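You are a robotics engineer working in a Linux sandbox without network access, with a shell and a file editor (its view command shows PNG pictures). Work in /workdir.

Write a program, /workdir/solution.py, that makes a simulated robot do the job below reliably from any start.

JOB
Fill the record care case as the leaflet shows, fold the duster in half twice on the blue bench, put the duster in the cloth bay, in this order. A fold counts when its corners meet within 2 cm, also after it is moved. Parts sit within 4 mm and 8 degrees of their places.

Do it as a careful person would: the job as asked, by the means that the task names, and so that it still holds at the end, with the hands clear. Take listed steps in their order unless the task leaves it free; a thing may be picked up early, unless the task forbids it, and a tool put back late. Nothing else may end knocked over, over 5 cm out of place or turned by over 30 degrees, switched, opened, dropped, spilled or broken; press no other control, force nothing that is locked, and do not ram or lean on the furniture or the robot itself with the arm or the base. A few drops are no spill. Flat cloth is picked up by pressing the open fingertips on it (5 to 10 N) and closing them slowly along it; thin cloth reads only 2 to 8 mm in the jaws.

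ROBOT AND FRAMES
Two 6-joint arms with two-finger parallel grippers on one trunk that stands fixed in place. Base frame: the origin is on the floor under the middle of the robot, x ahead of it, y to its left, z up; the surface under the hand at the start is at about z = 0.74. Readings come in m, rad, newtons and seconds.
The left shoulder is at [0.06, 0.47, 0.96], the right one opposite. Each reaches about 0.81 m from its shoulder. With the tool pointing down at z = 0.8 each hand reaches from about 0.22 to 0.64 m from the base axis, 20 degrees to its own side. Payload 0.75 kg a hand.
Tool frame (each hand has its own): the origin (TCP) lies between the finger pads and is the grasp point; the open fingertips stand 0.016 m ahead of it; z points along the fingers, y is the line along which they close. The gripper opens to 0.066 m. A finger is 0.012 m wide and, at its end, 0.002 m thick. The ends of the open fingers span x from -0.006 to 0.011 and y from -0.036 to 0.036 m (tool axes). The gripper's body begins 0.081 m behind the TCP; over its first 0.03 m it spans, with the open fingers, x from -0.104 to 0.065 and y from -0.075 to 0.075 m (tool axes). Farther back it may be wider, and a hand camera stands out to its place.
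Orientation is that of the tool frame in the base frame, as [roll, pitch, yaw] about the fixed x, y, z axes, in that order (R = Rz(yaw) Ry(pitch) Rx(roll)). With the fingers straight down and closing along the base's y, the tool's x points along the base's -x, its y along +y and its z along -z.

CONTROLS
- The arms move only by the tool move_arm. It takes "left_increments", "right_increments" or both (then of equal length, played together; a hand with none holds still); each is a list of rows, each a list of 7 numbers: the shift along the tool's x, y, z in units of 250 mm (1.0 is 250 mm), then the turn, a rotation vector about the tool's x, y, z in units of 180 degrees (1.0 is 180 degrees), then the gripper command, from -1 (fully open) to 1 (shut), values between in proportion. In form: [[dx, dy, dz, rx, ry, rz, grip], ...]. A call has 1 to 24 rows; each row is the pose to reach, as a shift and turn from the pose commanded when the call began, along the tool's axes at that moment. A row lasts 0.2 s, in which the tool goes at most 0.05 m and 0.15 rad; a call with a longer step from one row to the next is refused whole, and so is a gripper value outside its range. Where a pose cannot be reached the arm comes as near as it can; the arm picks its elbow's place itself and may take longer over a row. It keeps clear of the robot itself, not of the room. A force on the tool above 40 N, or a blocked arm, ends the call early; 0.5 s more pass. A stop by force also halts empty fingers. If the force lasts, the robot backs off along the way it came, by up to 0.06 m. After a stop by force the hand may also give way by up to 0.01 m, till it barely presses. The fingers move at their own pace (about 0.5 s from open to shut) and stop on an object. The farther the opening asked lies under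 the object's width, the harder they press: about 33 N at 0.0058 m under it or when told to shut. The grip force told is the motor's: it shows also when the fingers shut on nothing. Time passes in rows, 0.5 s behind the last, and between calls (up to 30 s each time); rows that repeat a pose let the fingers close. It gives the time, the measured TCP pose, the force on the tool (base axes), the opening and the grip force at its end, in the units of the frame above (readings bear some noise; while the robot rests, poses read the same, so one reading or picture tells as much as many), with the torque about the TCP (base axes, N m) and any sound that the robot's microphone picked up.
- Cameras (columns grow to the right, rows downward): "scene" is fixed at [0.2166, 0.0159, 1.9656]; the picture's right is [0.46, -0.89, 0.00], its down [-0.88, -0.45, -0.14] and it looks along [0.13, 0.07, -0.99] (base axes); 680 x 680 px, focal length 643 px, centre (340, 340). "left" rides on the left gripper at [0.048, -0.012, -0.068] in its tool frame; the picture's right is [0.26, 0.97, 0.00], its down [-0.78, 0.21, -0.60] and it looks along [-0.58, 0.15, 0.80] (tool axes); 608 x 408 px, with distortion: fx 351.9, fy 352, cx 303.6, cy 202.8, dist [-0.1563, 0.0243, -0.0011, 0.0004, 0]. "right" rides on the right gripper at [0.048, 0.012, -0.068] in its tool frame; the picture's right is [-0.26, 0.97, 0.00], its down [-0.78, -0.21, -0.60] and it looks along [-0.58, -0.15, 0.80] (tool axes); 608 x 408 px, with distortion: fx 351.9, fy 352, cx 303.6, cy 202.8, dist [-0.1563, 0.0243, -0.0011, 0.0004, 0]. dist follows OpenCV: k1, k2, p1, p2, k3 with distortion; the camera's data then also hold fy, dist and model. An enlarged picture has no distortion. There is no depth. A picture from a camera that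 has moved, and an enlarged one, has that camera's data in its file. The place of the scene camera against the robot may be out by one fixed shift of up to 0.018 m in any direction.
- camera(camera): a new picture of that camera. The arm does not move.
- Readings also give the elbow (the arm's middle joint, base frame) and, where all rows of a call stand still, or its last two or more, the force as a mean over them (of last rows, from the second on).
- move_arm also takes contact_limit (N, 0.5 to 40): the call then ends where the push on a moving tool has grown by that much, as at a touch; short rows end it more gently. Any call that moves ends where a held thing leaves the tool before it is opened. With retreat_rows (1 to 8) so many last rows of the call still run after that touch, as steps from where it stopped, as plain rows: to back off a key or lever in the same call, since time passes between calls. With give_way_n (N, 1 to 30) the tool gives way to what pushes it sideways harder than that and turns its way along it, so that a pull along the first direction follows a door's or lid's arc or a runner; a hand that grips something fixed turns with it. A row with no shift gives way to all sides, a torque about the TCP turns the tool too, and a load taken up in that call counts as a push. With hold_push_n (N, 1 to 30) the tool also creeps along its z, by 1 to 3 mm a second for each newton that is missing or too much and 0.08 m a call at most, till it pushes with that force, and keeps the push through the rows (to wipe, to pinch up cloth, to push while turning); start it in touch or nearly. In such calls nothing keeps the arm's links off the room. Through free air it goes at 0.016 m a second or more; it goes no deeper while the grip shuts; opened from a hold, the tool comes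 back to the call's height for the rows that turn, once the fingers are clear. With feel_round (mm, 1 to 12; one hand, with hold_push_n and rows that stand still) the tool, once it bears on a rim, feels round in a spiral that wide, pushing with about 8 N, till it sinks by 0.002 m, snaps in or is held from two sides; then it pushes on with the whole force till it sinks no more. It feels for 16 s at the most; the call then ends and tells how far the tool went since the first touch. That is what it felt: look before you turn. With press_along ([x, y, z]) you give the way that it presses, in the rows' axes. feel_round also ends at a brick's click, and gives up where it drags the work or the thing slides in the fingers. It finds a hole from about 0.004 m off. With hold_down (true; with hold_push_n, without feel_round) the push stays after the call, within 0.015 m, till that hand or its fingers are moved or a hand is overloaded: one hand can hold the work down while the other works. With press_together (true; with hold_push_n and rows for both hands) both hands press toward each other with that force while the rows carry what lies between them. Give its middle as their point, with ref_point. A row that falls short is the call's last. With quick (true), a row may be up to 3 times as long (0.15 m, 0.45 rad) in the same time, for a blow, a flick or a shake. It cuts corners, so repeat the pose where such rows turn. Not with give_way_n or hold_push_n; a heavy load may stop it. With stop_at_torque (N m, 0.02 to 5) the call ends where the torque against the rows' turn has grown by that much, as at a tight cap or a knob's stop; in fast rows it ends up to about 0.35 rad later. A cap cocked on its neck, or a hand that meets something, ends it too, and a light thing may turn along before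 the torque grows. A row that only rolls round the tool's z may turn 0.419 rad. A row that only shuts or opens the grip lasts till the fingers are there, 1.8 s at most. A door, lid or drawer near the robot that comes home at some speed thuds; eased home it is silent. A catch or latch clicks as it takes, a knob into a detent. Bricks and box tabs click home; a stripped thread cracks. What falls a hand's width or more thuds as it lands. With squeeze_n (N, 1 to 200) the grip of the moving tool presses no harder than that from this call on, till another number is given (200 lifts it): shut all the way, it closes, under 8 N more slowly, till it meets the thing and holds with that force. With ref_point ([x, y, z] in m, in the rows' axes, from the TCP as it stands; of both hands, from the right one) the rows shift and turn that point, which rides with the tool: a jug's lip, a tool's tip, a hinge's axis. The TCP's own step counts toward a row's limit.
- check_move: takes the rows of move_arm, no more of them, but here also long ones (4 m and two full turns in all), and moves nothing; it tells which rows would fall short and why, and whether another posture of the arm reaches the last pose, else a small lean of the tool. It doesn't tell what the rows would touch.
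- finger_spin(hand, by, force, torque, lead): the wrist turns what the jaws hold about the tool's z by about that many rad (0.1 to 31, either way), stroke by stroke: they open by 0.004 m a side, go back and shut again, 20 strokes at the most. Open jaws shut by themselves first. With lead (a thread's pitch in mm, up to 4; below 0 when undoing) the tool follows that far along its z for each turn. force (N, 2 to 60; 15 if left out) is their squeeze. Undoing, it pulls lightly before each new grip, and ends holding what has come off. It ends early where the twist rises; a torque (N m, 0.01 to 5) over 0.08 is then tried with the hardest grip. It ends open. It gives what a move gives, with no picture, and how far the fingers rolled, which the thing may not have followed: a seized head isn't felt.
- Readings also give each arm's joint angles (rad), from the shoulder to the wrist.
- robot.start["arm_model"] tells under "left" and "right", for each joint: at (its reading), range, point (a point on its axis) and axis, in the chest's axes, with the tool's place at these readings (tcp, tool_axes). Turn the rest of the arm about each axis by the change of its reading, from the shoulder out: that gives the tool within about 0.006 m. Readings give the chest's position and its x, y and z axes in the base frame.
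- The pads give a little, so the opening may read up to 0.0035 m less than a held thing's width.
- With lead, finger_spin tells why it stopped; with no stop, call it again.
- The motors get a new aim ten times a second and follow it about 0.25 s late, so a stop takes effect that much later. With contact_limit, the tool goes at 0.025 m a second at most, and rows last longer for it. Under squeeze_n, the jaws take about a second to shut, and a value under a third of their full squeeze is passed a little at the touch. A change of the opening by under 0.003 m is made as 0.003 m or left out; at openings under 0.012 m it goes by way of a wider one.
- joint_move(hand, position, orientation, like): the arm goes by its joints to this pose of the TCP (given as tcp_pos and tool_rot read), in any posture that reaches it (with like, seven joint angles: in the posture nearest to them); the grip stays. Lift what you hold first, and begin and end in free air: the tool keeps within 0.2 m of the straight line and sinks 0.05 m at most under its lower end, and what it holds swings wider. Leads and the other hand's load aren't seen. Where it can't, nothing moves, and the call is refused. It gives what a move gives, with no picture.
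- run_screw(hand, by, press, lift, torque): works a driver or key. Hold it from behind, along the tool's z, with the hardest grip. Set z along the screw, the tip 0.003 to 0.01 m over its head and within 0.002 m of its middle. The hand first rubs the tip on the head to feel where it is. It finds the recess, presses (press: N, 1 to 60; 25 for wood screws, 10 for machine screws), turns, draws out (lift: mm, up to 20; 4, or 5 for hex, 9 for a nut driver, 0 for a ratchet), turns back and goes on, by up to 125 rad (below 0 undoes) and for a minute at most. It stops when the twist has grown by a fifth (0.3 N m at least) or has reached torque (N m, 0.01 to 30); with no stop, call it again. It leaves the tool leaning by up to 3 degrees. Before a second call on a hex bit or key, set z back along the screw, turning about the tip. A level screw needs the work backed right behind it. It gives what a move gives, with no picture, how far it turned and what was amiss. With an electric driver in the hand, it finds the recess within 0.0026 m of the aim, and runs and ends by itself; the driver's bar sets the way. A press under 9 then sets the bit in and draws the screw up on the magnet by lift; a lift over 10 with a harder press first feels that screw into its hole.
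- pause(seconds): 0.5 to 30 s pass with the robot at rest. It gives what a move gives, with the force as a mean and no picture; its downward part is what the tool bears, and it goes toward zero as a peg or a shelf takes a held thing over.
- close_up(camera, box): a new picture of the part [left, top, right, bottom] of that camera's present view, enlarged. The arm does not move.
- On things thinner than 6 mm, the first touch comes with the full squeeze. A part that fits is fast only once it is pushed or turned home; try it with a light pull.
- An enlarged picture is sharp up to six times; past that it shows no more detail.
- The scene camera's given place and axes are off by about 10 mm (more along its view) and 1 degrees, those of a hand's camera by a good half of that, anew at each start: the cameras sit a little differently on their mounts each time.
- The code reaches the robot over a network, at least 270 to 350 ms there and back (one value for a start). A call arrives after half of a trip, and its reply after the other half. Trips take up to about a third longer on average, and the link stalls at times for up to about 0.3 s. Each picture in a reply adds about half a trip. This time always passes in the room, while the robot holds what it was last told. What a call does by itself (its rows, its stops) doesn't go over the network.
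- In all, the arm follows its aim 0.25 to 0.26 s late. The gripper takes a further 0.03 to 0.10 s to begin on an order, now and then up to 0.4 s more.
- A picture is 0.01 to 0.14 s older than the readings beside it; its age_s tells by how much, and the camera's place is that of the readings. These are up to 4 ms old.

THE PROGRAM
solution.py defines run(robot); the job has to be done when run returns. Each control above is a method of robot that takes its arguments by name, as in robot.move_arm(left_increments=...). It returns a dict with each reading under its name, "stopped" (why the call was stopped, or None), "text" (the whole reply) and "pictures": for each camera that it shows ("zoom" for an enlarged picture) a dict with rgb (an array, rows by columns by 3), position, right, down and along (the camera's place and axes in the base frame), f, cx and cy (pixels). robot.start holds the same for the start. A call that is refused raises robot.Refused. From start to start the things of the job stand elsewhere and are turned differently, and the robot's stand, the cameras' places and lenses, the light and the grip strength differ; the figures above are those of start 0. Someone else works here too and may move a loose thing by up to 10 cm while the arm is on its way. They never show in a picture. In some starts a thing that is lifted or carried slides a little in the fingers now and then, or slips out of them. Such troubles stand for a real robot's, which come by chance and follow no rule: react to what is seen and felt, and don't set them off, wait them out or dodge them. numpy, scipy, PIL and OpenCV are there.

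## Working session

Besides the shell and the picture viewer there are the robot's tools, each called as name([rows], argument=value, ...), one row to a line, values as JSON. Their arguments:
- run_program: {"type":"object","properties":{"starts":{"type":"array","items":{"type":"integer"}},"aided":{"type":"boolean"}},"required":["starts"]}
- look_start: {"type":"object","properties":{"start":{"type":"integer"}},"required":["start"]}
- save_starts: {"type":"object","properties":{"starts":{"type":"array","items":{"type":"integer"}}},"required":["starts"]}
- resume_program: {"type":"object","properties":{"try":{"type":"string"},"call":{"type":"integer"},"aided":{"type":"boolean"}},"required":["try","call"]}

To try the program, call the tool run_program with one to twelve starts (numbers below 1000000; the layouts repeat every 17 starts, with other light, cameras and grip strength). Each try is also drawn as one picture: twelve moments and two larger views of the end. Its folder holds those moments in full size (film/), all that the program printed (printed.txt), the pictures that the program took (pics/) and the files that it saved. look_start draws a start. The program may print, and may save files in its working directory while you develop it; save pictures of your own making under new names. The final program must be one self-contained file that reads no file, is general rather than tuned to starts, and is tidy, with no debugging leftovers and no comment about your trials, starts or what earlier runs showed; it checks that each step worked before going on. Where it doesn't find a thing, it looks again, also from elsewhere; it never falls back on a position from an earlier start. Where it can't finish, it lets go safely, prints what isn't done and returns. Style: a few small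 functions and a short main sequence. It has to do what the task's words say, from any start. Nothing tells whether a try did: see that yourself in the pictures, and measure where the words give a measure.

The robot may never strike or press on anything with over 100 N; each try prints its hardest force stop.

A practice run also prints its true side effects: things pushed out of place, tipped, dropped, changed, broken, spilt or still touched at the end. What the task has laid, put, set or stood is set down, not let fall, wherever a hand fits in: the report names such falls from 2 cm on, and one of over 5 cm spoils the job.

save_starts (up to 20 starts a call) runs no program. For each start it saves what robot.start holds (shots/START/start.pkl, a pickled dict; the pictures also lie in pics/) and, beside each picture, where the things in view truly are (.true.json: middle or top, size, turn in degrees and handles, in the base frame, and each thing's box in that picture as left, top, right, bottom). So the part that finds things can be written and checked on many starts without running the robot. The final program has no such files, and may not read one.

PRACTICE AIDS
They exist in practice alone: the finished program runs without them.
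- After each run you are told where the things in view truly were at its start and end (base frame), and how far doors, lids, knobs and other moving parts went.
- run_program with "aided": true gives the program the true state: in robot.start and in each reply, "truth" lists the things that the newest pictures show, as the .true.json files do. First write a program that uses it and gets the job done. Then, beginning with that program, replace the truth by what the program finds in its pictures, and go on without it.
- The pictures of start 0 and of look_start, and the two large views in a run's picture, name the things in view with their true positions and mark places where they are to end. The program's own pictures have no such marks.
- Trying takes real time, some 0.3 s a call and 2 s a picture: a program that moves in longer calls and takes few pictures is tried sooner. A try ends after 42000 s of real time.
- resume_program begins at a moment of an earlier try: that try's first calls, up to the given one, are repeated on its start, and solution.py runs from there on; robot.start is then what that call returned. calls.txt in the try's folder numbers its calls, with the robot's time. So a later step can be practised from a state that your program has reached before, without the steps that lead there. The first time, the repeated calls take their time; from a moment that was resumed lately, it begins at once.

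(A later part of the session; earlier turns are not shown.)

```bash
cd /workdir && cat la.py; cat pk.py; cat src/25_parts.py
```

```text
# la.py RUN : the last picture of each clean run, cropped
import sys
from tools import *
ims=[];lab=[]
for d in rd(sys.argv[1]):
    f=sorted(glob.glob(d+'/pics/*.png'),key=lambda f:int(os.path.basename(f).split('_')[0]))[-1]
    im=cv2.imread(f)[...,::-1]
    if im.shape[0]==408: im=im[0:280,90:440]
    ims.append(cv2.resize(im,(437,350),interpolation=cv2.INTER_CUBIC)); lab.append(d.split('start')[-1])
mont(ims,4,'v/a.png',labels=lab,scale=1)
# pk.py cols height run:n,n ... : montage of the pictures of calls n (harness numbering)
import sys
from tools import *
ims=[];lab=[];H=int(sys.argv[2])
for a in sys.argv[3:]:
    r,ns=a.split(':'); d=rd(r)[-1]; D=load(d); allv=[v['n'] for v in D['views']]
    calls=[l['n'] for l in D['log'] if l['call'] in ('camera','close_up')]
    fs=sorted([f for f in glob.glob(d+'/pics/*.png') if not os.path.basename(f).startswith('000')],key=lambda f:int(os.path.basename(f).split('_')[0]))
    for n in ns.split(','):
        sel=[c for c in calls if int(n.split('-')[0])<=c<=int(n.split('-')[-1])] if '-' in n else [max(c for c in calls if c<=int(n))]
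        for c in sel:
            im=cv2.imread(fs[calls.index(c)-len(calls)])[...,::-1]; ims.append(cv2.resize(im,(H*im.shape[1]//im.shape[0],H),interpolation=cv2.INTER_AREA)); lab.append('%s:%d'%(r[:3],c))
mont(ims,int(sys.argv[1]),'v/a.png',labels=lab,scale=1)


# ---------------------------------------------------------------- the parts

PAINTS = {  # against the bench, in logarithms: red over green, blue over green, brightness
    "green": (-0.44, -0.75, -0.5), "lime": (0.06, -1.09, 0.3), "steel": (0.01, 0.0, -0.35), "bevel": (0.15, -0.15, 0.2),
    "satin": (0.15, -0.15, 0.46), "black": (0.16, -0.15, -0.75), "gold": (0.41, -1.2, -0.3), "bronze": (0.24, -0.8, -0.7),
    "white": (0.16, -0.19, 0.25), "red": (1.08, -0.2, -0.26), "velvet": (0.5, -0.13, -0.67), "wood": (0.47, -0.37, -0.42),
    "amber": (0.55, -0.45, -0.69), "yellow": (0.31, -0.89, -0.3), "orange": (0.76, -0.74, -0.43), "blue": (-0.31, 0.22, -0.17),
    "paper": (0.2, -0.27, 0.6),
}


class Part:
    """A rectangle of half size core, grown by a radius that changes with height.

    The profile runs from the foot to the top as (radius, height, paint up to there), in mm like core.
    The fingers hold it between the two heights of band; load is its weight in newtons.
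    """

    def __init__(self, name, core, band, profile, load=0.3):
        self.name, self.core, self.band, self.load = name, np.array(core) / 1000, np.array(band) / 1000, load
        steps = np.array([(0, 0)] + [p[:2] for p in profile]) / 1000
        self.radii, self.heights = steps[:, 0], steps[:, 1] + 1e-7 * np.arange(len(steps))
        self.height, self.round = self.heights[-1], not self.core.any()
        self.long = core[0] > core[1]
        self.middle = np.array([0, 0, self.height / 2])
        self.symmetry = 24 if self.round else 4 if core[0] == core[1] else 2
        self.width = 2 * (self.core[1] + self.radius(self.band[1] - 0.003))
        self.size = np.hypot(*self.core) + self.radii.max()
        rings, paints = [steps[0]], []
        for start, end, (_, _, paint) in zip(steps, steps[1:], profile):
            count = int(np.linalg.norm(end - start) / 0.003) + 1
            rings += list(np.linspace(start, end, count + 1)[1:])
            paints += [paint] * count
        turns = (np.arange(48 if self.round else 16) + 0.5) * np.pi / (24 if self.round else 8)
        slants = np.c_[np.cos(turns), np.sin(turns)]
        sides, across = outline(self.core, 0, 0.003)
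        points, normals = np.vstack([sides, np.sign(slants) * self.core]), np.vstack([across, slants])
        order = np.argsort(np.arctan2(*(points + 0.001 * normals).T[::-1]))
        points, normals = points[order], normals[order]
        self.mesh = np.array([lift(points + r * (normals if r >= 0 else points / self.core[1]), z) for r, z in rings])
        self.paints = np.array(paints)

    def sunk(self):
        """What shows of it in its pocket."""
        shown, first = copy(self), np.argmax(self.mesh[:, 0, 2] >= DEPTH)
        shown.mesh, shown.paints = self.mesh[first:], self.paints[first:]
        return shown

    def radius(self, z):
        return np.interp(z, self.heights, self.radii)

    def distance(self, points):
        """About how far points lie outside of it."""
        z = points[..., 2]
        radius = self.radius(np.clip(z, 0.001, self.height - 0.001))
        return np.maximum(outside(self.core, radius, points), np.maximum(-z, z - self.height))

    def unhidden(self, points, eye):
        rays = points[:, None] + unit(eye - points)[:, None] * np.geomspace(0.0012, 0.08, 14)[:, None]
        inside = (outside(self.core, self.radius(rays[..., 2]), rays) < -0.0003) & (rays[..., 2] < self.height - 0.0003)
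        return ~(inside & (rays[..., 2] > 0)).any(1)

    def faces(self, eye):
        """For each face of the mesh, the area that it shows to the eye; below zero where it faces away."""
        beside = np.roll(self.mesh, -1, 1)
        normals = np.cross(beside[1:] - self.mesh[:-1], self.mesh[1:] - beside[:-1]) / 2
        return (unit(eye - self.mesh[:-1]) * normals).sum(-1)

    def edges(self, eye):
        """Its outline and the borders between its paints, as far as the eye sees them."""
        mesh, front = self.mesh, self.faces(eye) > -1e-10
        level = (front[1:] != front[:-1]) | (front[1:] & (self.paints[1:] != self.paints[:-1])[:, None])
        upright = front != np.roll(front, 1, 1)
        start = np.vstack([mesh[1:-1][level], mesh[:-1][upright]])
        end = np.vstack([np.roll(mesh, -1, 1)[1:-1][level], mesh[1:][upright]])
        seen = self.unhidden((start + end) / 2, eye) & (np.linalg.norm(end - start, axis=1) > 0.0005)
        return (start + end)[seen] / 2, unit(end - start)[seen]

    def spots(self, eye, count):
        """Points spread evenly over what the eye sees of it, and their paints."""
        middles = ((self.mesh[:-1] + np.roll(self.mesh, -1, 1)[1:]) / 2).reshape(-1, 3)
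        area = np.cumsum(np.maximum(self.faces(eye).ravel(), 0) * self.unhidden(middles, eye))
        chosen = np.searchsorted(area, (np.arange(count) + 0.5) / count * area[-1])
        return middles[chosen], self.paints[chosen // self.mesh.shape[1]]

    def halo(self, eye):
        """Points that the eye sees just beside it."""
        turns, points = np.linspace(0, 2 * np.pi, 16, endpoint=False), self.mesh.reshape(-1, 3)
        aside = np.c_[np.cos(turns), np.sin(turns)] @ np.linalg.svd([eye - self.middle])[2][1:]
        return points[(points @ aside.T).argmax(0)] + 0.004 * aside

    def stances(self, upright):
        """The ways it can stand, or else lie or lean, on a level surface, with its middle over the origin."""
        tips = [(0, 0, 0)] if upright else [(tip, 0, 0) for tip in (np.pi / 2, 0.55, 1.1, 2, np.pi)] + [(0, 0.4, 0)] * self.long
        for tip in tips:
            T = pose(turn=tip) @ pose(-self.middle)
            T = raised(T, -apply(T, self.mesh)[..., 2].min())
            span = 2 * np.pi if abs(T[2, 2]) < 0.99 else 2 * np.pi / self.symmetry
            yield from (flat(0, 0, 0, yaw) @ T for yaw in np.arange(0, span, np.pi / 12))


PARTS = [  # in the order of the leaflet
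    Part("bubble level", (0, 0), (13, 25), [
        (14, 0, "green"), (14, 25, "green"), (13, 26, "green"), (11, 26.1, "green"), (0, 26.2, "lime")]),
    Part("single adapter", (0, 0), (10.5, 20), [
        (19, 0, "steel"), (19, 20.3, "steel"), (11, 27.6, "bevel"), (3.6, 27.6, "satin"), (0, 27.6, "black")]),
    Part("record weight", (0, 0), (29, 44), [
        (24.9, 0, "bronze"), (24.9, 20.4, "bronze"), (23.6, 21.6, "gold"), (11, 24.2, "gold"), (11, 35.3, "gold"),
        (13.2, 35.3, "gold"), (14, 36.1, "gold"), (14, 42.8, "gold"), (12.8, 44, "gold"), (0, 44, "gold")], load=4.6),
    Part("spare stylus pod", (13.5, 13.5), (13, 30), [
        (0.7, 0, "white"), (1.5, 0.8, "white"), (1.5, 19.8, "white"), (1.2, 20.6, "red"), (1.2, 30.9, "red"),
        (0.3, 31.8, "red"), (-13, 31.8, "red")]),
    Part("record brush", (42, 12), (13, 26), [
        (3.4, 0, "velvet"), (4.2, 0.8, "velvet"), (4.2, 5.5, "velvet"), (3, 7.5, "velvet"), (4, 10.3, "wood"),
        (4, 25.6, "wood"), (2.9, 28.5, "wood"), (0, 29.6, "wood"), (-11.5, 29.6, "wood")]),
    Part("stylus fluid bottle", (0, 0), (18, 36), [
        (12, 0, "amber"), (12, 15.4, "amber"), (12, 34, "yellow"), (12, 36.1, "amber"), (7.9, 44.8, "amber"),
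        (7.9, 61.1, "black"), (7.1, 61.9, "black"), (0, 61.9, "black")]),
    Part("stylus brush", (0, 0), (13, 30), [
        (9, 0, "orange"), (9, 29.6, "orange"), (6, 35.6, "orange"), (5, 35.6, "orange"), (5, 41.7, "black"),
        (4.3, 42.4, "black"), (0, 42.4, "black")]),
    Part("wash bottle", (0, 0), (42, 65), [
        (17, 0, "blue"), (17, 18.7, "blue"), (17, 55.7, "white"), (17, 65.3, "blue"), (9.5, 74.5, "blue"),
        (8.5, 79.4, "blue"), (9.6, 79.4, "white"), (9.6, 94.8, "white"), (8.6, 95.8, "white"), (0, 95.8, "white")]),
]


def resemblance(view, part, T, shifts=np.zeros((1, 3))):
    """How well the view shows the part's paints, and others beside them, for each shift of T."""
    eye = apply(inv(T), view.T[:3, 3])
    spots, paints = part.spots(eye, 80)
    pixels = view.project(apply(T, np.vstack([spots, part.halo(eye)])) + shifts[:, None])
    tints, seen = view.tints(pixels), view.shows(pixels)
    own = likeness(tints[:, :80], np.array([PAINTS[paint] for paint in paints])) * seen[:, :80]
    beside = np.max([likeness(tints[:, 80:], PAINTS[paint]) for paint in set(part.paints) - {"steel", "black"}], axis=0)
    return own.sum(1) / np.maximum(seen[:, :80].sum(1), 40) - 0.5 * beside.mean(1)


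def likeness(tints, paint):
    spread = (0.1, 0.18, 0.45) + np.abs(paint) * (0.14, 0.14, 0)
    return 1 / (1 + (((tints - paint) / spread) ** 2).sum(-1) ** 2)


def support(case, point):
    """Height of what a part would stand on at this point."""
    local = apply(inv(case), point)
    if outside(CASE, 0, local) > 0:
        return BENCH
    return BENCH + (FLOOR if max(within(shape, local) for shape in (BAY, *POCKETS.values())) > 0 else FOAM)


def search_part(view, part, case, free, upright):
    """Poses at which the view resembles the part, on the free bench or in the case, the best first."""
    cell, found = 0.004, []
    xs, ys = case[0, 3] + np.arange(-0.25, 0.5, cell), case[1, 3] + np.arange(-0.5, 0.6, cell)
    points = lift(grid(xs, ys), BENCH + part.height / 2)
    pixels = view.project(points).reshape(len(xs), len(ys), 2)
    tints = view.tints(pixels)
    paint = np.max([likeness(tints, PAINTS[paint]) for paint in set(part.paints) - {"steel", "black", "white"}], axis=0)
    paint, blur = paint * view.shows(pixels), part.width / cell / 3
    peaks = (cv2.GaussianBlur(paint, (0, 0), blur) - cv2.GaussianBlur(paint, (0, 0), 3 * blur)).ravel() * free(points)
    shifts = lift(grid(*[np.arange(-1, 1.01, 0.125) * (0.012 + part.height / 4)] * 2), 0)
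    for _ in range(8 if upright else 4):
        point = points[peaks.argmax()]
        peaks[np.linalg.norm(points - point, axis=1) < 0.03] = -1
        for stance in part.stances(upright):
            T = flat(point[0], point[1], support(case, point)) @ stance
            scores = resemblance(view, part, T, shifts) * free(point + shifts)
            found.append((scores.max(), pose(shifts[scores.argmax()]) @ T))
    return [T for score, T in sorted(found, key=lambda pair: -pair[0])[:6] if score > 0.25]


def fit_part(view, part, T, shift, tilt=1e-5, rise=1e-5, further=()):
    """Refine a part's pose, known to within shift, tilt and rise, in this and further views; also gives how sure that is."""
    span = shift * view.focal[0] / np.linalg.norm(apply(T, part.middle) - view.T[:3, 3])
    spread = np.array([shift, shift, rise, tilt, tilt, 0.2])
    level = pose(apply(T, part.middle))
    posed = inv(level) @ T

    def edges(eye):
        points, tangents = part.edges(apply(inv(posed), eye))
        return apply(posed, points), tangents @ posed[:3, :3].T

    if part.round and abs(T[2, 2]) > 0.7:
        spread[5] = 1e-5
    level, share, _ = align([view, *further], edges, level, spread, np.geomspace(np.clip(1.5 * span, 4, 40), 2, 7))
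    return level @ posed, share + np.mean([resemblance(each, part, level @ posed) for each in (view, *further)])
```

```bash
cd /workdir && cat src/50_pack.py
```

```text
# ---------------------------------------------------------------- packing the case

SLIDE = 0.02  # room under a carried part, as it may slide down in the fingers
TURNS = (0, 0.4, -0.4, 0.8, -0.8, 1.3)  # of the hand, to look from other sides


def travel(scene, arm, goal, part=None, held=None):
    """Go to a pose, up, across and down, no higher than it takes to pass over everything."""
    points = hand_points(round(arm.grip if part is None else part.width, 3))
    if part is not None:
        points = np.vstack([points, apply(held, part.mesh[::2, ::3]).reshape(-1, 3)])
    start, pace, arm.trim = arm.T, 1 / (1 + 0.5 * arm.load), np.zeros(6)
    room = 0.012 if part is None else SLIDE
    for level in BENCH + np.arange(0.015, 0.25, 0.012):
        ends = [raised(T, max(level - apply(T, points)[:, 2].min(), 0)) for T in (start, goal)]
        path = sweep(*map(arm.joints, ends), pace)
        between = [arm.place(q) for q in np.linspace(arm.joints(ends[0]), path[-1], int(3 * len(path) * pace) + 2)]
        if all(scene.clearance(cloud, [part]) > room and cloud[:, 2].min() > BENCH + room for cloud in (apply(T, points) for T in between)):
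            break
    arm.follow(arm.line(start, ends[0], 0.015 * pace) + path + arm.line(ends[1], goal, 0.015 * pace))


def persist(step, *arguments):
    """Do a step that can be taken up again from wherever an arm was stopped."""
    for _ in range(3):
        with suppress(Retry):
            return step(*arguments)
    raise Unfinished("an arm is held up")


def park(scene, arm):
    persist(travel, scene, arm, arm.place(arm.parking))
    persist(arm.jump, arm.place(arm.parking))


def look_at(scene, arm, point, distance, turn):
    """A view of a point between the open fingertips, from as nearly above as the hand gets; None if it cannot."""
    mount, arm.grip = arm.mount[:3, 3], OPEN
    for tilt in np.arange(-0.25, 0.9, 0.05):
        turned = tool((0, 0, 0), bearing(point - arm.foot[:3, 3]) + turn, tilt)
        T = pose(point - apply(turned, mount + distance * unit(PAD - mount))) @ turned
        if arm.reaches(T) and arm.joints(T)[2] > 0.7:
            persist(travel, scene, arm, T)
            return arm.look()
    return None


def inspect(scene, arms, part, wide):
    """Look from close by how a part has come to rest, as the wide view alone cannot tell its height nor always its side."""
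    guess = scene.places[part]
    middle = apply(guess, part.middle)
    arm, ray = min(arms, key=lambda arm: np.linalg.norm(arm.foot[:3, 3] - middle)), wide.T[:3, 3] - middle
    if view := look_at(scene, arm, middle, 0.2, 0):
        rolls = QUARTER_TURN * np.array([(0, 0, 0), (1, 0, 0), (2, 0, 0), (3, 0, 0), (0, 1, 0), (0, 3, 0)])
        guesses = [pose(z * ray / ray[2]) @ about(middle, (0, 0, yaw)) @ guess @ about(part.middle, roll)
                   for z, yaw, roll in product(np.arange(-0.016, 0.035, 0.008), (0, -0.3, 0.3), rolls)]
        T, match = max((fit_part(view, part, T, 0.006, 0.2, 0.005, [wide]) for T in guesses), key=lambda fit: fit[1])
        T = fit_part(view, part, T, 0.003, 0.1, 0.003, [wide])[0]
        lowest = min(apply(T, part.mesh).reshape(-1, 3), key=lambda point: point[2])
        gap = lowest[2] - support(scene.case, lowest)
        if match > LIKELY:
            scene.places[part] = raised(T, -gap) if abs(gap) < 0.004 else T
        park(scene, arm)


def survey(scene, arms, lost=None):
    """Look where everything stands; what the fixed camera does not show is looked for with the hands' cameras."""
    middle = apply(scene.case, (0.15, 0, 0))
    wide = scene.latest = scene.zoom(middle, 0.38)
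    scene.find_case(wide)
    scene.find_leaflet(wide)
    scene.find_bare(wide)
    missing = scene.find_parts(wide, PARTS)
    for turn, arm in product(TURNS, arms):
        if missing and (view := look_at(scene, arm, middle, 0.42, turn)):
            missing = scene.find_parts(view, missing)
            park(scene, arm)
    if missing:
        raise Unfinished("the %s was not found" % missing[0].name)
    for part in PARTS:
        if scene.astray(part) or part is lost:
            inspect(scene, arms, part, wide)


def see_part(scene, arm, part, guess):
    """The part on its surface as the hand camera sees it now."""
    T, match = fit_part(scene.unblocked(arm.look(), part, guess), part, guess, 0.004, rise=0.001)
    if match < LIKELY or np.linalg.norm(T[:3, 3] - guess[:3, 3]) > 0.008:
        raise Retry("the %s is not where it was" % part.name)
    return T


def see_held(view, arm, part, held):
    """The part in the tool frame, also where it has clearly slid or pivoted in the fingers."""
    view, points = without(view, {}), apply(held, part.mesh).reshape(-1, 3)
    hide(view, apply(arm.T, points[np.abs(points[:, 1]) < part.width / 2 + 0.002]), 0)
    tilt = 0.06 if part.long else 0.015
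    fits = [(0, *fit_part(view, part, arm.T @ held, 0.002, tilt, rise=0.001))]
    fits += [(0.15, *fit_part(view, part, raised(arm.T @ held, z), 0.0015, tilt, rise=0.003)) for z in np.arange(-0.02, 0.018, 0.004)]
    fits += [(0.3, *fit_part(view, part, arm.T @ about(PAD, (0, turn, 0)) @ held, 0.002, 0.06, rise=0.002)) for turn in (-0.4, -0.2, 0.2, 0.4)]
    _, T, match = max(fits, key=lambda fit: fit[2] - fit[0])
    if match < 0.5 or abs(arm.opening - part.width) > 0.005:
        raise Retry("the %s has slipped in the fingers" % part.name)
    return inv(arm.T) @ T


def see_case(scene, view, guess, places):
    """The case as the hand camera sees it now, if enough of it shows beside these parts."""
    view = without(view, places)
    if len(edge_pixels(view, case_edges, guess)[0]) < 60:
        return guess
    case, share, _ = fit_case(view, guess, (0.003, 0.003, 0.002, 0.006, 0.006, 0.01), (12, 8, 5, 3, 2, 2))
    if share < 0.5:
        raise Retry("the case is not where it was")
    return case


def see_seated(view, part, home):
    """A part that was let go in its pocket: there, unless it clearly stands higher or askew."""
    settled = fit_part(view, part.sunk(), home, 0.002, 0.02, rise=0.0005)
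    perches = [fit_part(view, part.sunk(), raised(home, z), 0.002, 0.1, rise=0.002) for z in (0.004, 0.008, DEPTH)]
    T, match = max(perches, key=lambda fit: fit[1])
    return T if match > settled[1] + 0.15 and (T[2, 3] > home[2, 3] + 0.0035 or T[2, 2] < UPRIGHT) else home


def take(scene, part, grasp):
    """Shut the jaws on a part, looking at it again on the way."""
    arm, place = grasp.arm, scene.places[part]
    relative, arm.grip = inv(place) @ grasp.T, grasp.opening
    rise = apply(place, part.mesh)[..., 2].max() + 0.012 - apply(grasp.T, hand_points(OPEN))[:, 2].min()
    backs = [pose(rise * (np.array([0, 0, 1]) - share * np.r_[grasp.T[:2, 2], 0])) for share in (1, 0.5, 0)]
    back = max(backs, key=lambda back: min(hand_room(scene, blend(np.eye(4), back, k) @ grasp.T, grasp.opening, part) for k in (0.3, 0.6, 1)).clip(max=0.007))
    travel(scene, arm, back @ grasp.T)
    seen = see_part(scene, arm, part, place)
    T = raised(seen, place[2, 3] - seen[2, 3]) @ relative
    arm.settle(back @ T, blend(np.eye(4), back, 0.7) @ T, 0.002)
    arm.settle(blend(np.eye(4), back, 0.7) @ T, T, 0.0018)
    arm.stay([part.width + 0.004, 0, 0, 0])
    if abs(arm.opening - part.width) > 0.005 + 0.01 * abs(T[2, 1]):
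        raise Retry("the jaws missed the %s" % part.name)
    arm.load = part.load
    return inv(arm.T) @ T @ grasp.held


def let_go(scene, arm, part):
    arm.load = 0.0
    arm.follow([arm.q])
    arm.stay([part.width + 2 * EASE] * 3)
    arm.move(raised(arm.T, 0.035), step=0.008)


def set_down(scene, arm, part, held, goal):
    """Stand the held part on the bench or in the bay."""
    travel(scene, arm, raised(goal, SLIDE) @ inv(held), part, held)
    T = goal @ inv(see_held(arm.look(), arm, part, held))
    arm.lower(raised(T, 0.012), raised(T, -0.001))
    scene.places[part] = goal
    let_go(scene, arm, part)


def drag(scene, arm, part, held, goal):
    """Slide the held part over the bench."""
    arm.load = part.load / 2
    try:
        arm.move(pose(np.r_[(goal - arm.T @ held)[:2, 3], 0]) @ arm.T, step=0.004)
    finally:
        scene.places[part] = arm.T @ held
    let_go(scene, arm, part)


def nearest_turn(part, goal, T):
    """The goal, turned about its axis as much like T as the part's shape allows."""
    turn, step = heading(inv(goal) @ T), 2 * np.pi / part.symmetry
    return goal @ flat(0, 0, 0, turn if part.round else step * np.round(turn / step))


def shifted(T, ahead, aside, up):
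    """The tool pose T shifted on the level, across and along its closing line, and up."""
    left = unit(T[:3, 1] * (1, 1, 0))
    return pose(ahead * np.cross(left, (0, 0, 1)) + aside * left + (0, 0, up)) @ T


def sink(arm, T, bottom):
    """Lower a part into its pocket, from where T has it on the floor; tells whether it went in.

    One that catches with its edge tips in; it is then pushed on toward its lower end.
    """
    if arm.lower(raised(T, DEPTH + 0.01), raised(T, DEPTH - 0.0055))[2] > 0.003:
        return False
    return any(arm.lower(shifted(T, ahead, 0, DEPTH - 0.0055 + abs(ahead)), shifted(T, ahead / 2, 0, bottom))[2] < 0.0035
               for ahead in (0, 0.0025, -0.0025))


def insert(scene, arm, part, held, goal):
    """Bring the held part over its pocket by what the hand camera sees, and feel round till it goes in."""
    case, local = scene.case, inv(scene.case) @ goal
    others = {other: inv(case) @ T for other, T in scene.places.items() if other is not part}
    travel(scene, arm, raised(goal, DEPTH + SLIDE) @ inv(held), part, held)
    for ahead, aside in np.array([(3, 0), (11, 0), (-6, 0), (3, 9), (3, -9), (3, 0), (19, 0), (-14, 0)]) / 10000:
        view = arm.look()
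        held = see_held(view, arm, part, held)
        case = see_case(scene, view, case, {**{other: case @ T for other, T in others.items()}, part: arm.T @ held})
        T = shifted(nearest_turn(part, case @ local, arm.T @ held) @ inv(held), ahead, aside, 0)
        bottom = max(FOAM + 0.0005 - apply(inv(case) @ T, hand_points(round(part.width, 3)))[:, 2].min(), -0.001)
        if bottom > DEPTH / 2 or hand_room(scene, T, part.width, part) < -0.002:
            raise Retry("the %s cannot go in as it is held" % part.name)
        arm.settle(raised(T, DEPTH + 0.015), raised(T, DEPTH + 0.004), 0.0006)
        if sink(arm, T, bottom):
            scene.places[part] = goal
            let_go(scene, arm, part)
            view = arm.look()
            case = see_case(scene, view, case, {other: case @ T for other, T in {**others, part: local}.items()})
            scene.places[part] = scene.case @ inv(case) @ see_seated(view, part, case @ local)
            return
        arm.move(raised(T, DEPTH + 0.012), step=0.004)
    raise Retry("the %s does not go in" % part.name)


def withdraw(scene, arms, move, held):
    """After a step has failed: set down a part that is still held, by feel as it may have slid, and let go."""
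    arm, part = move.grasp.arm, move.part
    if held is not None and arm.grip == 0 and arm.opening > 0.005:
        T = scene.places[part] @ inv(held)
        if np.linalg.norm((arm.T - T)[:2, 3]) > 0.008:
            goal = best_move(scene, part, [move.grasp], resting_places(scene, arms, part), np.inf, set_down).goal
            T = T if goal is None else goal @ inv(held)
            travel(scene, arm, raised(T, 2 * SLIDE), part, inv(T) @ raised(T @ held, -SLIDE))
        for height in np.arange(0, arm.T[2, 3] - T[2, 3], 0.008)[::-1]:
            if arm.lower(arm.T, raised(T, height))[2] > 0.005:
                break
        scene.places[part] = T @ held
    let_go(scene, arm, part)


def pack(scene, arms):
    """Put the parts in their pockets, in the order of the leaflet."""
    lost = None
    for _ in range(40):
        survey(scene, arms, lost)
        waiting = [part for part in PARTS if not scene.seated(part)]
        if not waiting:
            return
        move, held, lost = plan_move(scene, arms, waiting[0]), None, None
        try:
            held = take(scene, move.part, move.grasp)
            move.put(scene, move.grasp.arm, move.part, held, move.goal)
        except Retry:
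            scene.failed.append(move.grasp.T)
            persist(withdraw, scene, arms, move, held)
            lost = None if held is None else move.part
        park(scene, move.grasp.arm)
    raise Unfinished("the %s is not in its pocket" % waiting[0].name)
```

```bash
cd /workdir && cat src/35_scene.py src/40_plan.py
```

```text
# ---------------------------------------------------------------- what stands where

SURE, LIKELY = 1.1, 0.85  # least match for a part to count as seen: anywhere, and where it is expected
UPRIGHT = np.cos(np.radians(8))


def hide(view, points, hidden=1):
    """Mark what lies in and just round these points' outline as not seen, or as seen."""
    pixels = np.clip(view.project(points.reshape(-1, 3)), -3000, 3000).astype(np.int32)
    hull = cv2.convexHull(pixels)
    cv2.fillConvexPoly(view.hidden, hull, hidden)
    cv2.polylines(view.hidden, [hull], True, hidden, 5 if hidden else 13)


def without(view, places):
    """A copy of the view in which these parts are blanked out."""
    other = copy(view)
    other.hidden = view.hidden.copy()
    for part, T in places.items():
        hide(other, apply(T, part.mesh))
    return other


def shows_bench(view, points):
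    """Whether the view shows the bare bench at a table of points."""
    pixels = view.project(points)
    return (np.abs(view.tints(pixels)) < (0.08, 0.08, 0.4)).all(-1) & view.shows(pixels)


def blue_map(view, xs, ys):
    return shows_bench(view, lift(grid(xs, ys), BENCH).reshape(len(xs), len(ys), 3)).astype(np.uint8)


def bench_edge(view, case):
    """How far ahead of the robot the bench begins."""
    xs = np.arange(0.1, 0.5, 0.002)
    blue = cv2.morphologyEx(blue_map(view, xs, case[1, 3] + np.arange(-0.2, 0.7, 0.004)), cv2.MORPH_OPEN, np.ones((7, 5)))
    return np.quantile(xs[blue.argmax(0)][blue.any(0)], 0.7)


class Scene:
    """The case, the parts and the leaflet, as the fixed camera shows them once it is levelled on the case."""

    def __init__(self, robot):
        self.robot, self.places = robot, {}
        self.failed = []  # grasps that have come to nothing
        self.whole = self.latest = View(robot.camera(camera="scene")["pictures"]["scene"])
        guess = match_case(self.whole, (0.45, -0.1), 0.45, np.radians(np.arange(-180, 180, 4)))
        view = self.zoom(guess[:3, 3], 0.23)
        seen, share, _ = fit_case(view, guess, sigma=(0.02, 0.02, 0.02, 0.02, 0.02, 0.1))
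        if share < 0.6:
            raise Unfinished("the case was not found")
        self.case = flat(seen[0, 3], seen[1, 3], BENCH, heading(seen))
        self.whole.T = self.case @ inv(seen) @ view.T
        self.edge = bench_edge(self.whole, self.case)

    def zoom(self, point, half):
        """An enlarged picture of what lies within half of a point."""
        size = np.array(self.whole.rgb.shape[1::-1])
        reach = min(half * self.whole.focal[0] / np.linalg.norm(point - self.whole.T[:3, 3]), size.min() / 2 - 2)
        middle = np.clip(self.whole.project(np.asarray(point)), reach, size - reach)
        box = np.r_[middle - reach, middle + reach].round().astype(int).tolist()
        view = View(self.robot.close_up(camera="scene", box=box)["pictures"]["zoom"])
        view.T = self.whole.T
        return view

    def pocket(self, part):
        return self.case @ flat(*POCKETS[part.name][0], FLOOR, np.pi / 2)

    def seated(self, part):
        if part not in self.places:
            return False
        off = inv(self.pocket(part)) @ self.places[part]
        return np.linalg.norm(off[:3, 3]) < 0.0035 and off[2, 2] > UPRIGHT and (part.round or np.cos(part.symmetry * heading(off)) > 0.85)

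    def astray(self, part):
        """Whether it has toppled, or rests on the foam or on a wall of the case."""
        T = inv(self.case) @ self.places[part]
        free = max(outside(CASE, 0, T[:3, 3]), within(BAY, T[:3, 3])) > part.width / 2 - 0.003
        return not self.seated(part) and not (free and T[2, 2] > UPRIGHT)

    def find_case(self, view):
        """Follow the case if it has been moved, with the parts in it."""
        planar, before = (0.01, 0.01, 1e-5, 1e-5, 1e-5, 0.05), self.case
        case, share, _ = fit_case(without(view, self.places), before, planar, (6, 4, 2.5, 1.5))
        if share < 0.6:
            guess = match_case(view, before[:2, 3], 0.16, heading(before) + np.radians(np.arange(-60, 61, 3)))
            case, share, _ = fit_case(view, guess, planar)
        if share < 0.4:
            raise Unfinished("the case was not found")
        self.case = case
        for part, T in self.places.items():
            if support(before, T[:3, 3]) > BENCH:
                self.places[part] = case @ inv(before) @ T

    def find_leaflet(self, view):
        """The outline of the leaflet on the bench: the largest patch of paper beyond the case."""
        cell, self.leaflet = 0.004, None
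        xs, ys = np.arange(0.3, 1.0, cell), self.case[1, 3] + np.arange(-0.6, 0.6, cell)
        points = lift(grid(xs, ys), BENCH)
        pixels = view.project(points).reshape(len(xs), len(ys), 2)
        tints = view.tints(pixels)
        paper = (tints[..., 2] > 0.25) & (np.abs(tints[..., :2] - (0.2, -0.25)) < (0.1, 0.15)).all(-1) & view.shows(pixels)
        paper &= (outside(CASE, 0.04, apply(inv(self.case), points)) > 0).reshape(paper.shape)
        paper = cv2.morphologyEx(paper.astype(np.uint8), cv2.MORPH_CLOSE, np.ones((3, 3)))
        cv2.drawContours(paper, cv2.findContours(paper, cv2.RETR_EXTERNAL, cv2.CHAIN_APPROX_NONE)[0], -1, 1, -1)
        paper = cv2.morphologyEx(paper, cv2.MORPH_OPEN, cv2.getStructuringElement(cv2.MORPH_ELLIPSE, (13, 13)))
        patches = cv2.findContours(paper, cv2.RETR_EXTERNAL, cv2.CHAIN_APPROX_NONE)[0]
        if patches:
            self.leaflet = ConvexHull(max(patches, key=cv2.contourArea)[:, 0, ::-1] * cell + (xs[0], ys[0])).equations

    def find_bare(self, view):
        """Spots with nothing but blue bench round them."""
        cell = 0.004
        xs, ys = np.arange(0.2, 0.75, cell), self.case[1, 3] + np.arange(-0.5, 0.5, cell)
        blue = cv2.erode(blue_map(view, xs, ys), np.ones((21, 21)), borderValue=0)
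        self.bare = lift(grid(xs[::6], ys[::6]), BENCH)[blue[::6, ::6].ravel() > 0]

    def off_leaflet(self, points):
        return np.ones(len(points)) if self.leaflet is None else (lift(points[:, :2], 1) @ self.leaflet.T).max(1)

    def unblocked(self, view, part, T):
        """The view without the other parts that stand nearer to its camera than this one does at T."""
        def far(place):
            return np.linalg.norm((place - view.T)[:2, 3])

        return without(view, {other: place for other, place in self.places.items() if other is not part and far(place) < far(T)})

    def find_part(self, view, part):
        """Its pose, looked for where it was, then upright elsewhere, then toppled; None if it is not seen."""
        others = {other: T for other, T in self.places.items() if other is not part}

        def free(points):
            gaps = [np.linalg.norm(points[:, :2] - apply(T, other.middle)[:2], axis=1) - 0.015 for other, T in others.items()]
            return np.min(gaps + [self.off_leaflet(points)], axis=0) > 0

        def fit(T, tilt=1e-5):
            sunk = T[2, 2] > 0.9 and within(TRAY, apply(inv(self.case), T[:3, 3])) > 0 and T[2, 3] < BENCH + FOAM - 0.003
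            return fit_part(self.unblocked(view, part, T), part.sunk() if sunk else part, T, 0.001 if sunk else 0.006, tilt)

        if self.seated(part) and fit(self.places[part])[1] > LIKELY:
            return self.places[part]
        fits = [fit(self.places[part])] if part in self.places else []
        for upright, tilt in ((True, 1e-5), (False, 0.15)):
            if not any(match > SURE for _, match in fits):
                fits += [fit(T, tilt) for T in search_part(view, part, self.case, free, upright)]
        T, match = max(fits, key=lambda pair: pair[1], default=(None, 0))
        expected = part in self.places and np.linalg.norm((T - self.places[part])[:3, 3]) < 0.008
        return T if match > (LIKELY if expected else SURE) else None

    def find_parts(self, view, parts):
        """Note where these parts are; gives those that the view does not show."""
        missing = []
        for part in parts:
            T = self.find_part(view, part)
            if T is None:
                missing.append(part)
            else:
                self.places[part] = T
        return missing

    def clearance(self, points, ignore=()):
        """The least distance from these points to the case's walls, the leaflet and the parts."""
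        local = apply(inv(self.case), points)
        walls = np.max([outside(CASE, 0, local), within(TRAY, local), within(BAY, local), local[:, 2] - RIM], axis=0)
        gaps = [walls.min(), (self.off_leaflet(points) + 0.3 * local[:, 2]).min() - 0.008]
        return min(gaps + [part.distance(apply(inv(T), points)).min() for part, T in self.places.items() if part not in ignore])


# ---------------------------------------------------------------- planning a move

EASE = 0.003  # how far each finger opens to let go
PAD = np.array([0.0025, 0, 0.016])  # between the fingertips
BODY = np.vstack([  # the undersides of the rail, the motor and the camera, in the tool frame
    grid(np.linspace(-0.03, 0.034, 7), np.linspace(-0.075, 0.075, 15), [-0.065]),
    grid(np.linspace(-0.105, -0.04, 7), np.linspace(-0.075, 0.075, 15), [-0.081]),
    grid([-0.105, 0.065], np.linspace(-0.075, 0.075, 15), [-0.081, -0.11]),
    grid([0.045, 0.056, 0.067], np.linspace(-0.025, 0.025, 5), [-0.066])])


@cache
def hand_points(opening):
    """Points all over the gripper, in the tool frame."""
    points = [BODY]
    for share in np.linspace(0, 1, 11) ** 1.3:
        half = np.array([0.0085 + 0.0215 * share, 0.0015 + 0.0125 * share])
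        ring = np.vstack([outline(half, 0, 0.007)[0], grid((-1, 1), (-1, 1)) * half]) + (PAD[0], opening / 2 + half[1])
        points += [lift(ring * (1, side), PAD[2] - 0.061 * share) for side in (-1, 1)]
    return np.vstack(points)


def hand_room(scene, T, opening, part):
    """How far the gripper at T stays from everything but this part."""
    points = apply(T, hand_points(round(opening, 3)))
    return min(scene.clearance(points, [part]), points[:len(BODY), 2].min() - BENCH - FLOOR)


def crowding(room):
    return np.inf if room < 0.0015 else 60 * max(0.009 - room, 0) + 2 * max(0.03 - room, 0)


def strain(arm, T):
    """How awkward it is for the arm to work at T and above it."""
    if not (arm.reaches(T) and arm.reaches(raised(T, 0.05))):
        return np.inf
    q = arm.joints(T)
    return 0.1 * q[3] ** 2 + 0.02 * q[5] ** 2 + max(0.95 - q[2], 0) + max(0.7 - q[2], 0) + max(0.6 - q[4], 0)


def effort(arm, T, part):
    """How hard it is for the shoulder to lift the part at T."""
    torque = moments(arm.joints(T) + arm.errors[:6], part.load)[1]
    return np.inf if torque > 11.2 else max(torque - 10.2, 0)


Grasp = namedtuple("Grasp", "cost arm T opening held")  # held: the part in the tool frame once the jaws are shut
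Move = namedtuple("Move", "cost part grasp goal put")  # put: the step that takes it to its goal


def lying(place):
    return place[2, 2] < 0.7


def grasp_pose(part, place, yaw, tilt, roll, along, low):
    """Tool pose with the fingertips no nearer than low to the part's foot, and clear of what it lies on."""
    touch = part.width / 2 - 0.007 if lying(place) else min(0.008, (part.band[1] - low) / 2)
    height = low + touch * np.cos(tilt) + 0.0085 * abs(np.sin(tilt)) + part.width / 2 * abs(np.sin(roll))
    return place @ pose((along, 0, height), (roll, 0, 0)) @ tool((0, 0, 0), yaw, tilt) @ pose((0, 0, touch) - PAD)


def grasps(scene, arms, part, direct, lifting=True):
    """The ways to take a part where it is, the best first. As they shut, the jaws turn it by the skew.

    The tilt counts from the part's own axis, so that one which lies is taken from its top end if that can be done.
    To drag a long part that lies across the arm's reach, the hand may also roll.
    """
    place, found = scene.places[part], []
    alongs = (0, -0.014, 0.014, -0.027, 0.027) if part.long else (0,)
    skews = (0,) if part.round else (0, -0.15, 0.15) if direct else (0, -0.15, 0.15, -0.3, 0.3, -0.45, 0.45)
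    by_wall = part.long and not direct and 0 < outside(CASE, 0, apply(inv(scene.case), place[:3, 3])) < part.width / 2 + 0.022
    gaps = (0.009, 0.0055, EASE) if scene.astray(part) or by_wall else (0.009, 0.0055)
    tilts = np.arange(0, 0.5 if direct else 2.4 if lying(place) else 0.92, 0.06)
    low = part.band[0] + (0.005 if by_wall else 0 if direct or part.band[0] > 0.015 or scene.astray(part) else -0.005)
    rolls = (0, -0.2, 0.2, -0.4, 0.4) if part.long and not lifting else (0,)
    for arm, turn, along, skew, roll, sign in product(arms, range(part.symmetry), alongs, skews, rolls, (1, -1)[:1 + lying(place)]):
        yaw, known = 2 * np.pi * turn / part.symmetry, len(found)
        for tilt in sign * tilts:
            T = grasp_pose(part, place, yaw + skew, tilt, roll, along, low)
            if T[2, 2] > -0.55 or abs(T[2, 1]) > 0.25 + abs(roll) or len(found) >= known + 6:
                continue
            cost = strain(arm, T) + abs(tilt) + 1.2 * abs(skew) + 10 * abs(along) + (effort(arm, T, part) if lifting else 0)
            cost += 0.3 * sum(np.linalg.norm(twist(inv(T) @ other) / np.repeat([0.015, 0.4], 3)) < 1 for other in scene.failed)
            for gap in gaps if cost < np.inf else ():
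                opening = min(part.width / np.cos(skew) + 0.035 * abs(np.tan(skew)) + 2 * gap, OPEN)
                room = hand_room(scene, T, opening, part)
                if room > min(gap / 2, 0.003):
                    held = inv(grasp_pose(part, place, yaw, tilt, roll, along, low)) @ place
                    found.append(Grasp(cost + crowding(room) + 40 * (0.009 - gap) + 2 * abs(T[2, 1]), arm, T, opening, held))
    return sorted(found, key=lambda grasp: grasp.cost)


def best_move(scene, part, options, goals, limit, put):
    """The best grasp and pose to set the part down at, below a limit of cost; goals are pairs of cost and pose."""
    best = Move(limit, part, None, None, put)
    for grasp, (cost, goal) in product(options[:40], goals):
        cost += grasp.cost
        if cost < best.cost and np.linalg.norm(goal[:2, 3] - grasp.arm.foot[:2, 3]) < 0.76:
            T = goal @ inv(grasp.held)
            cost += strain(grasp.arm, T) + effort(grasp.arm, T, part)
            cost += crowding(hand_room(scene, T, part.width + 2 * EASE, part)) if cost < best.cost else 0
            best = Move(cost, part, grasp, goal, put) if cost < best.cost else best
    return best


def best_drag(scene, arms, part):
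    """The best way to slide a part that cannot be lifted where it stands toward the arm."""
    place, best = scene.places[part], Move(-0.008, part, None, None, drag)
    body = apply(place, part.mesh[:, ::3].reshape(-1, 3))
    margin, duster = min(0.004, scene.clearance(body, [part]) - 0.007), find_duster(scene, scene.latest)
    for grasp, angle in product(grasps(scene, arms, part, False, False)[:24], np.arange(-1.2, 1.21, 0.15)):
        inward = np.r_[grasp.arm.foot[:2, 3] - place[:2, 3], 0]
        awkward = 0.005 * grasp.cost + 0.02 * max(1 - grasp.arm.joints(grasp.T)[2], 0)
        for length in np.arange(0.01, 0.2, 0.01):
            shift = pose(apply(flat(0, 0, 0, angle), length * unit(inward)))
            room = min(hand_room(scene, shift @ grasp.T, part.width + 2 * EASE, part), scene.clearance(apply(shift, body), [part]) - margin)
            rumples = duster and part.distance(apply(inv(shift @ place), duster.area[::7])).min() < 0.005
            if room < 0.006 or rumples or not grasp.arm.reaches(shift @ grasp.T):
                break
            awkward = max(awkward, 0.012 - room)
            cost = awkward + 0.05 * length + max(np.linalg.norm(inward - shift[:3, 3]), 0.56) - np.linalg.norm(inward)
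            best = Move(cost, part, grasp, shift @ place, drag) if cost < best.cost else best
    return best


def turned(place, count):
    return [place @ flat(0, 0, 0, 2 * np.pi * k / count) for k in range(count)]


def resting_places(scene, arms, part):
    """Free places in the bay and on the bench, cheapest where the arm next to the pockets can take the part well.

    One that lies can also be laid down again, with its top toward that arm.
    """
    shoulder = min((arm.foot[:3, 3] for arm in arms), key=lambda s: np.linalg.norm(s - scene.pocket(part)[:3, 3]))
    bay = apply(scene.case, lift(grid(*[np.linspace(-0.054, 0.054, 5)] * 2) + BAY[0], FLOOR))
    place, goals = scene.places[part], []
    in_bay = within(BAY, apply(inv(scene.case), place[:3, 3])) > 0 and not scene.astray(part)
    for spot in scene.bare if in_bay else np.vstack([bay, scene.bare]):
        room = scene.clearance(spot[None] + (0, 0, 0.005), [part]) - part.size
        far, way = (np.linalg.norm((spot - point)[:2]) for point in (shoulder, place[:3, 3]))
        if room > 0.012 and way > 0.04 and 0.33 < far < 0.65:
            cost = 8 * max(0.05 - room, 0) + 6 * max(far - 0.54, 0) + way + 0.3 * (spot[2] > BENCH)
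            goals += [(cost, T) for T in turned(pose(spot), 18)]
            if lying(place) and room > 0.09:
                stance = pose(spot, (0, 0, bearing(spot - shoulder) - np.pi / 2))
                goals += [(cost + 3 + abs(yaw), stance @ flat(0, 0, 0, yaw) @ next(part.stances(False))) for yaw in (0, -0.5, 0.5)]
    return sorted(goals, key=lambda goal: goal[0])


def in_the_way(scene, arms, part):
    """The loose part that stands most in the way: of the best grasp on this one, or else in the bay."""
    alone = copy(scene)
    alone.places = {other: T for other, T in scene.places.items() if other is part or scene.seated(other)}
    options, others = grasps(alone, arms, part, False, False), set(scene.places) - set(alone.places)
    if not (options and others):
        raise Unfinished("the %s is out of reach" % part.name)
    needed = apply(scene.case, [(*BAY[0], RIM)]) if grasps(scene, arms, part, False) else apply(options[0].T, hand_points(OPEN))
    return min(others, key=lambda other: other.distance(apply(inv(scene.places[other]), needed)).min())


def plan_move(scene, arms, part):
    """The next move: the part to its pocket, else to a better place, else one that is in its way to another place."""
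    pockets = [(0, T) for T in turned(scene.pocket(part), part.symmetry)]
    direct = best_move(scene, part, grasps(scene, arms, part, True), pockets, np.inf, insert)
    for _ in range(3):
        if direct.cost < 1.0:
            return direct
        moves = [best_move(scene, part, grasps(scene, arms, part, False), resting_places(scene, arms, part), direct.cost - 0.5, set_down), direct]
        if (part.load > 2 or not any(move.grasp for move in moves)) and support(scene.case, scene.places[part][:3, 3]) == BENCH:
            moves.insert(0, best_drag(scene, arms, part))
        for move in moves:
            if move.grasp:
                return move
        part = in_the_way(scene, arms, part)
    raise Unfinished("there is no room for the hand at the %s" % part.name)
```

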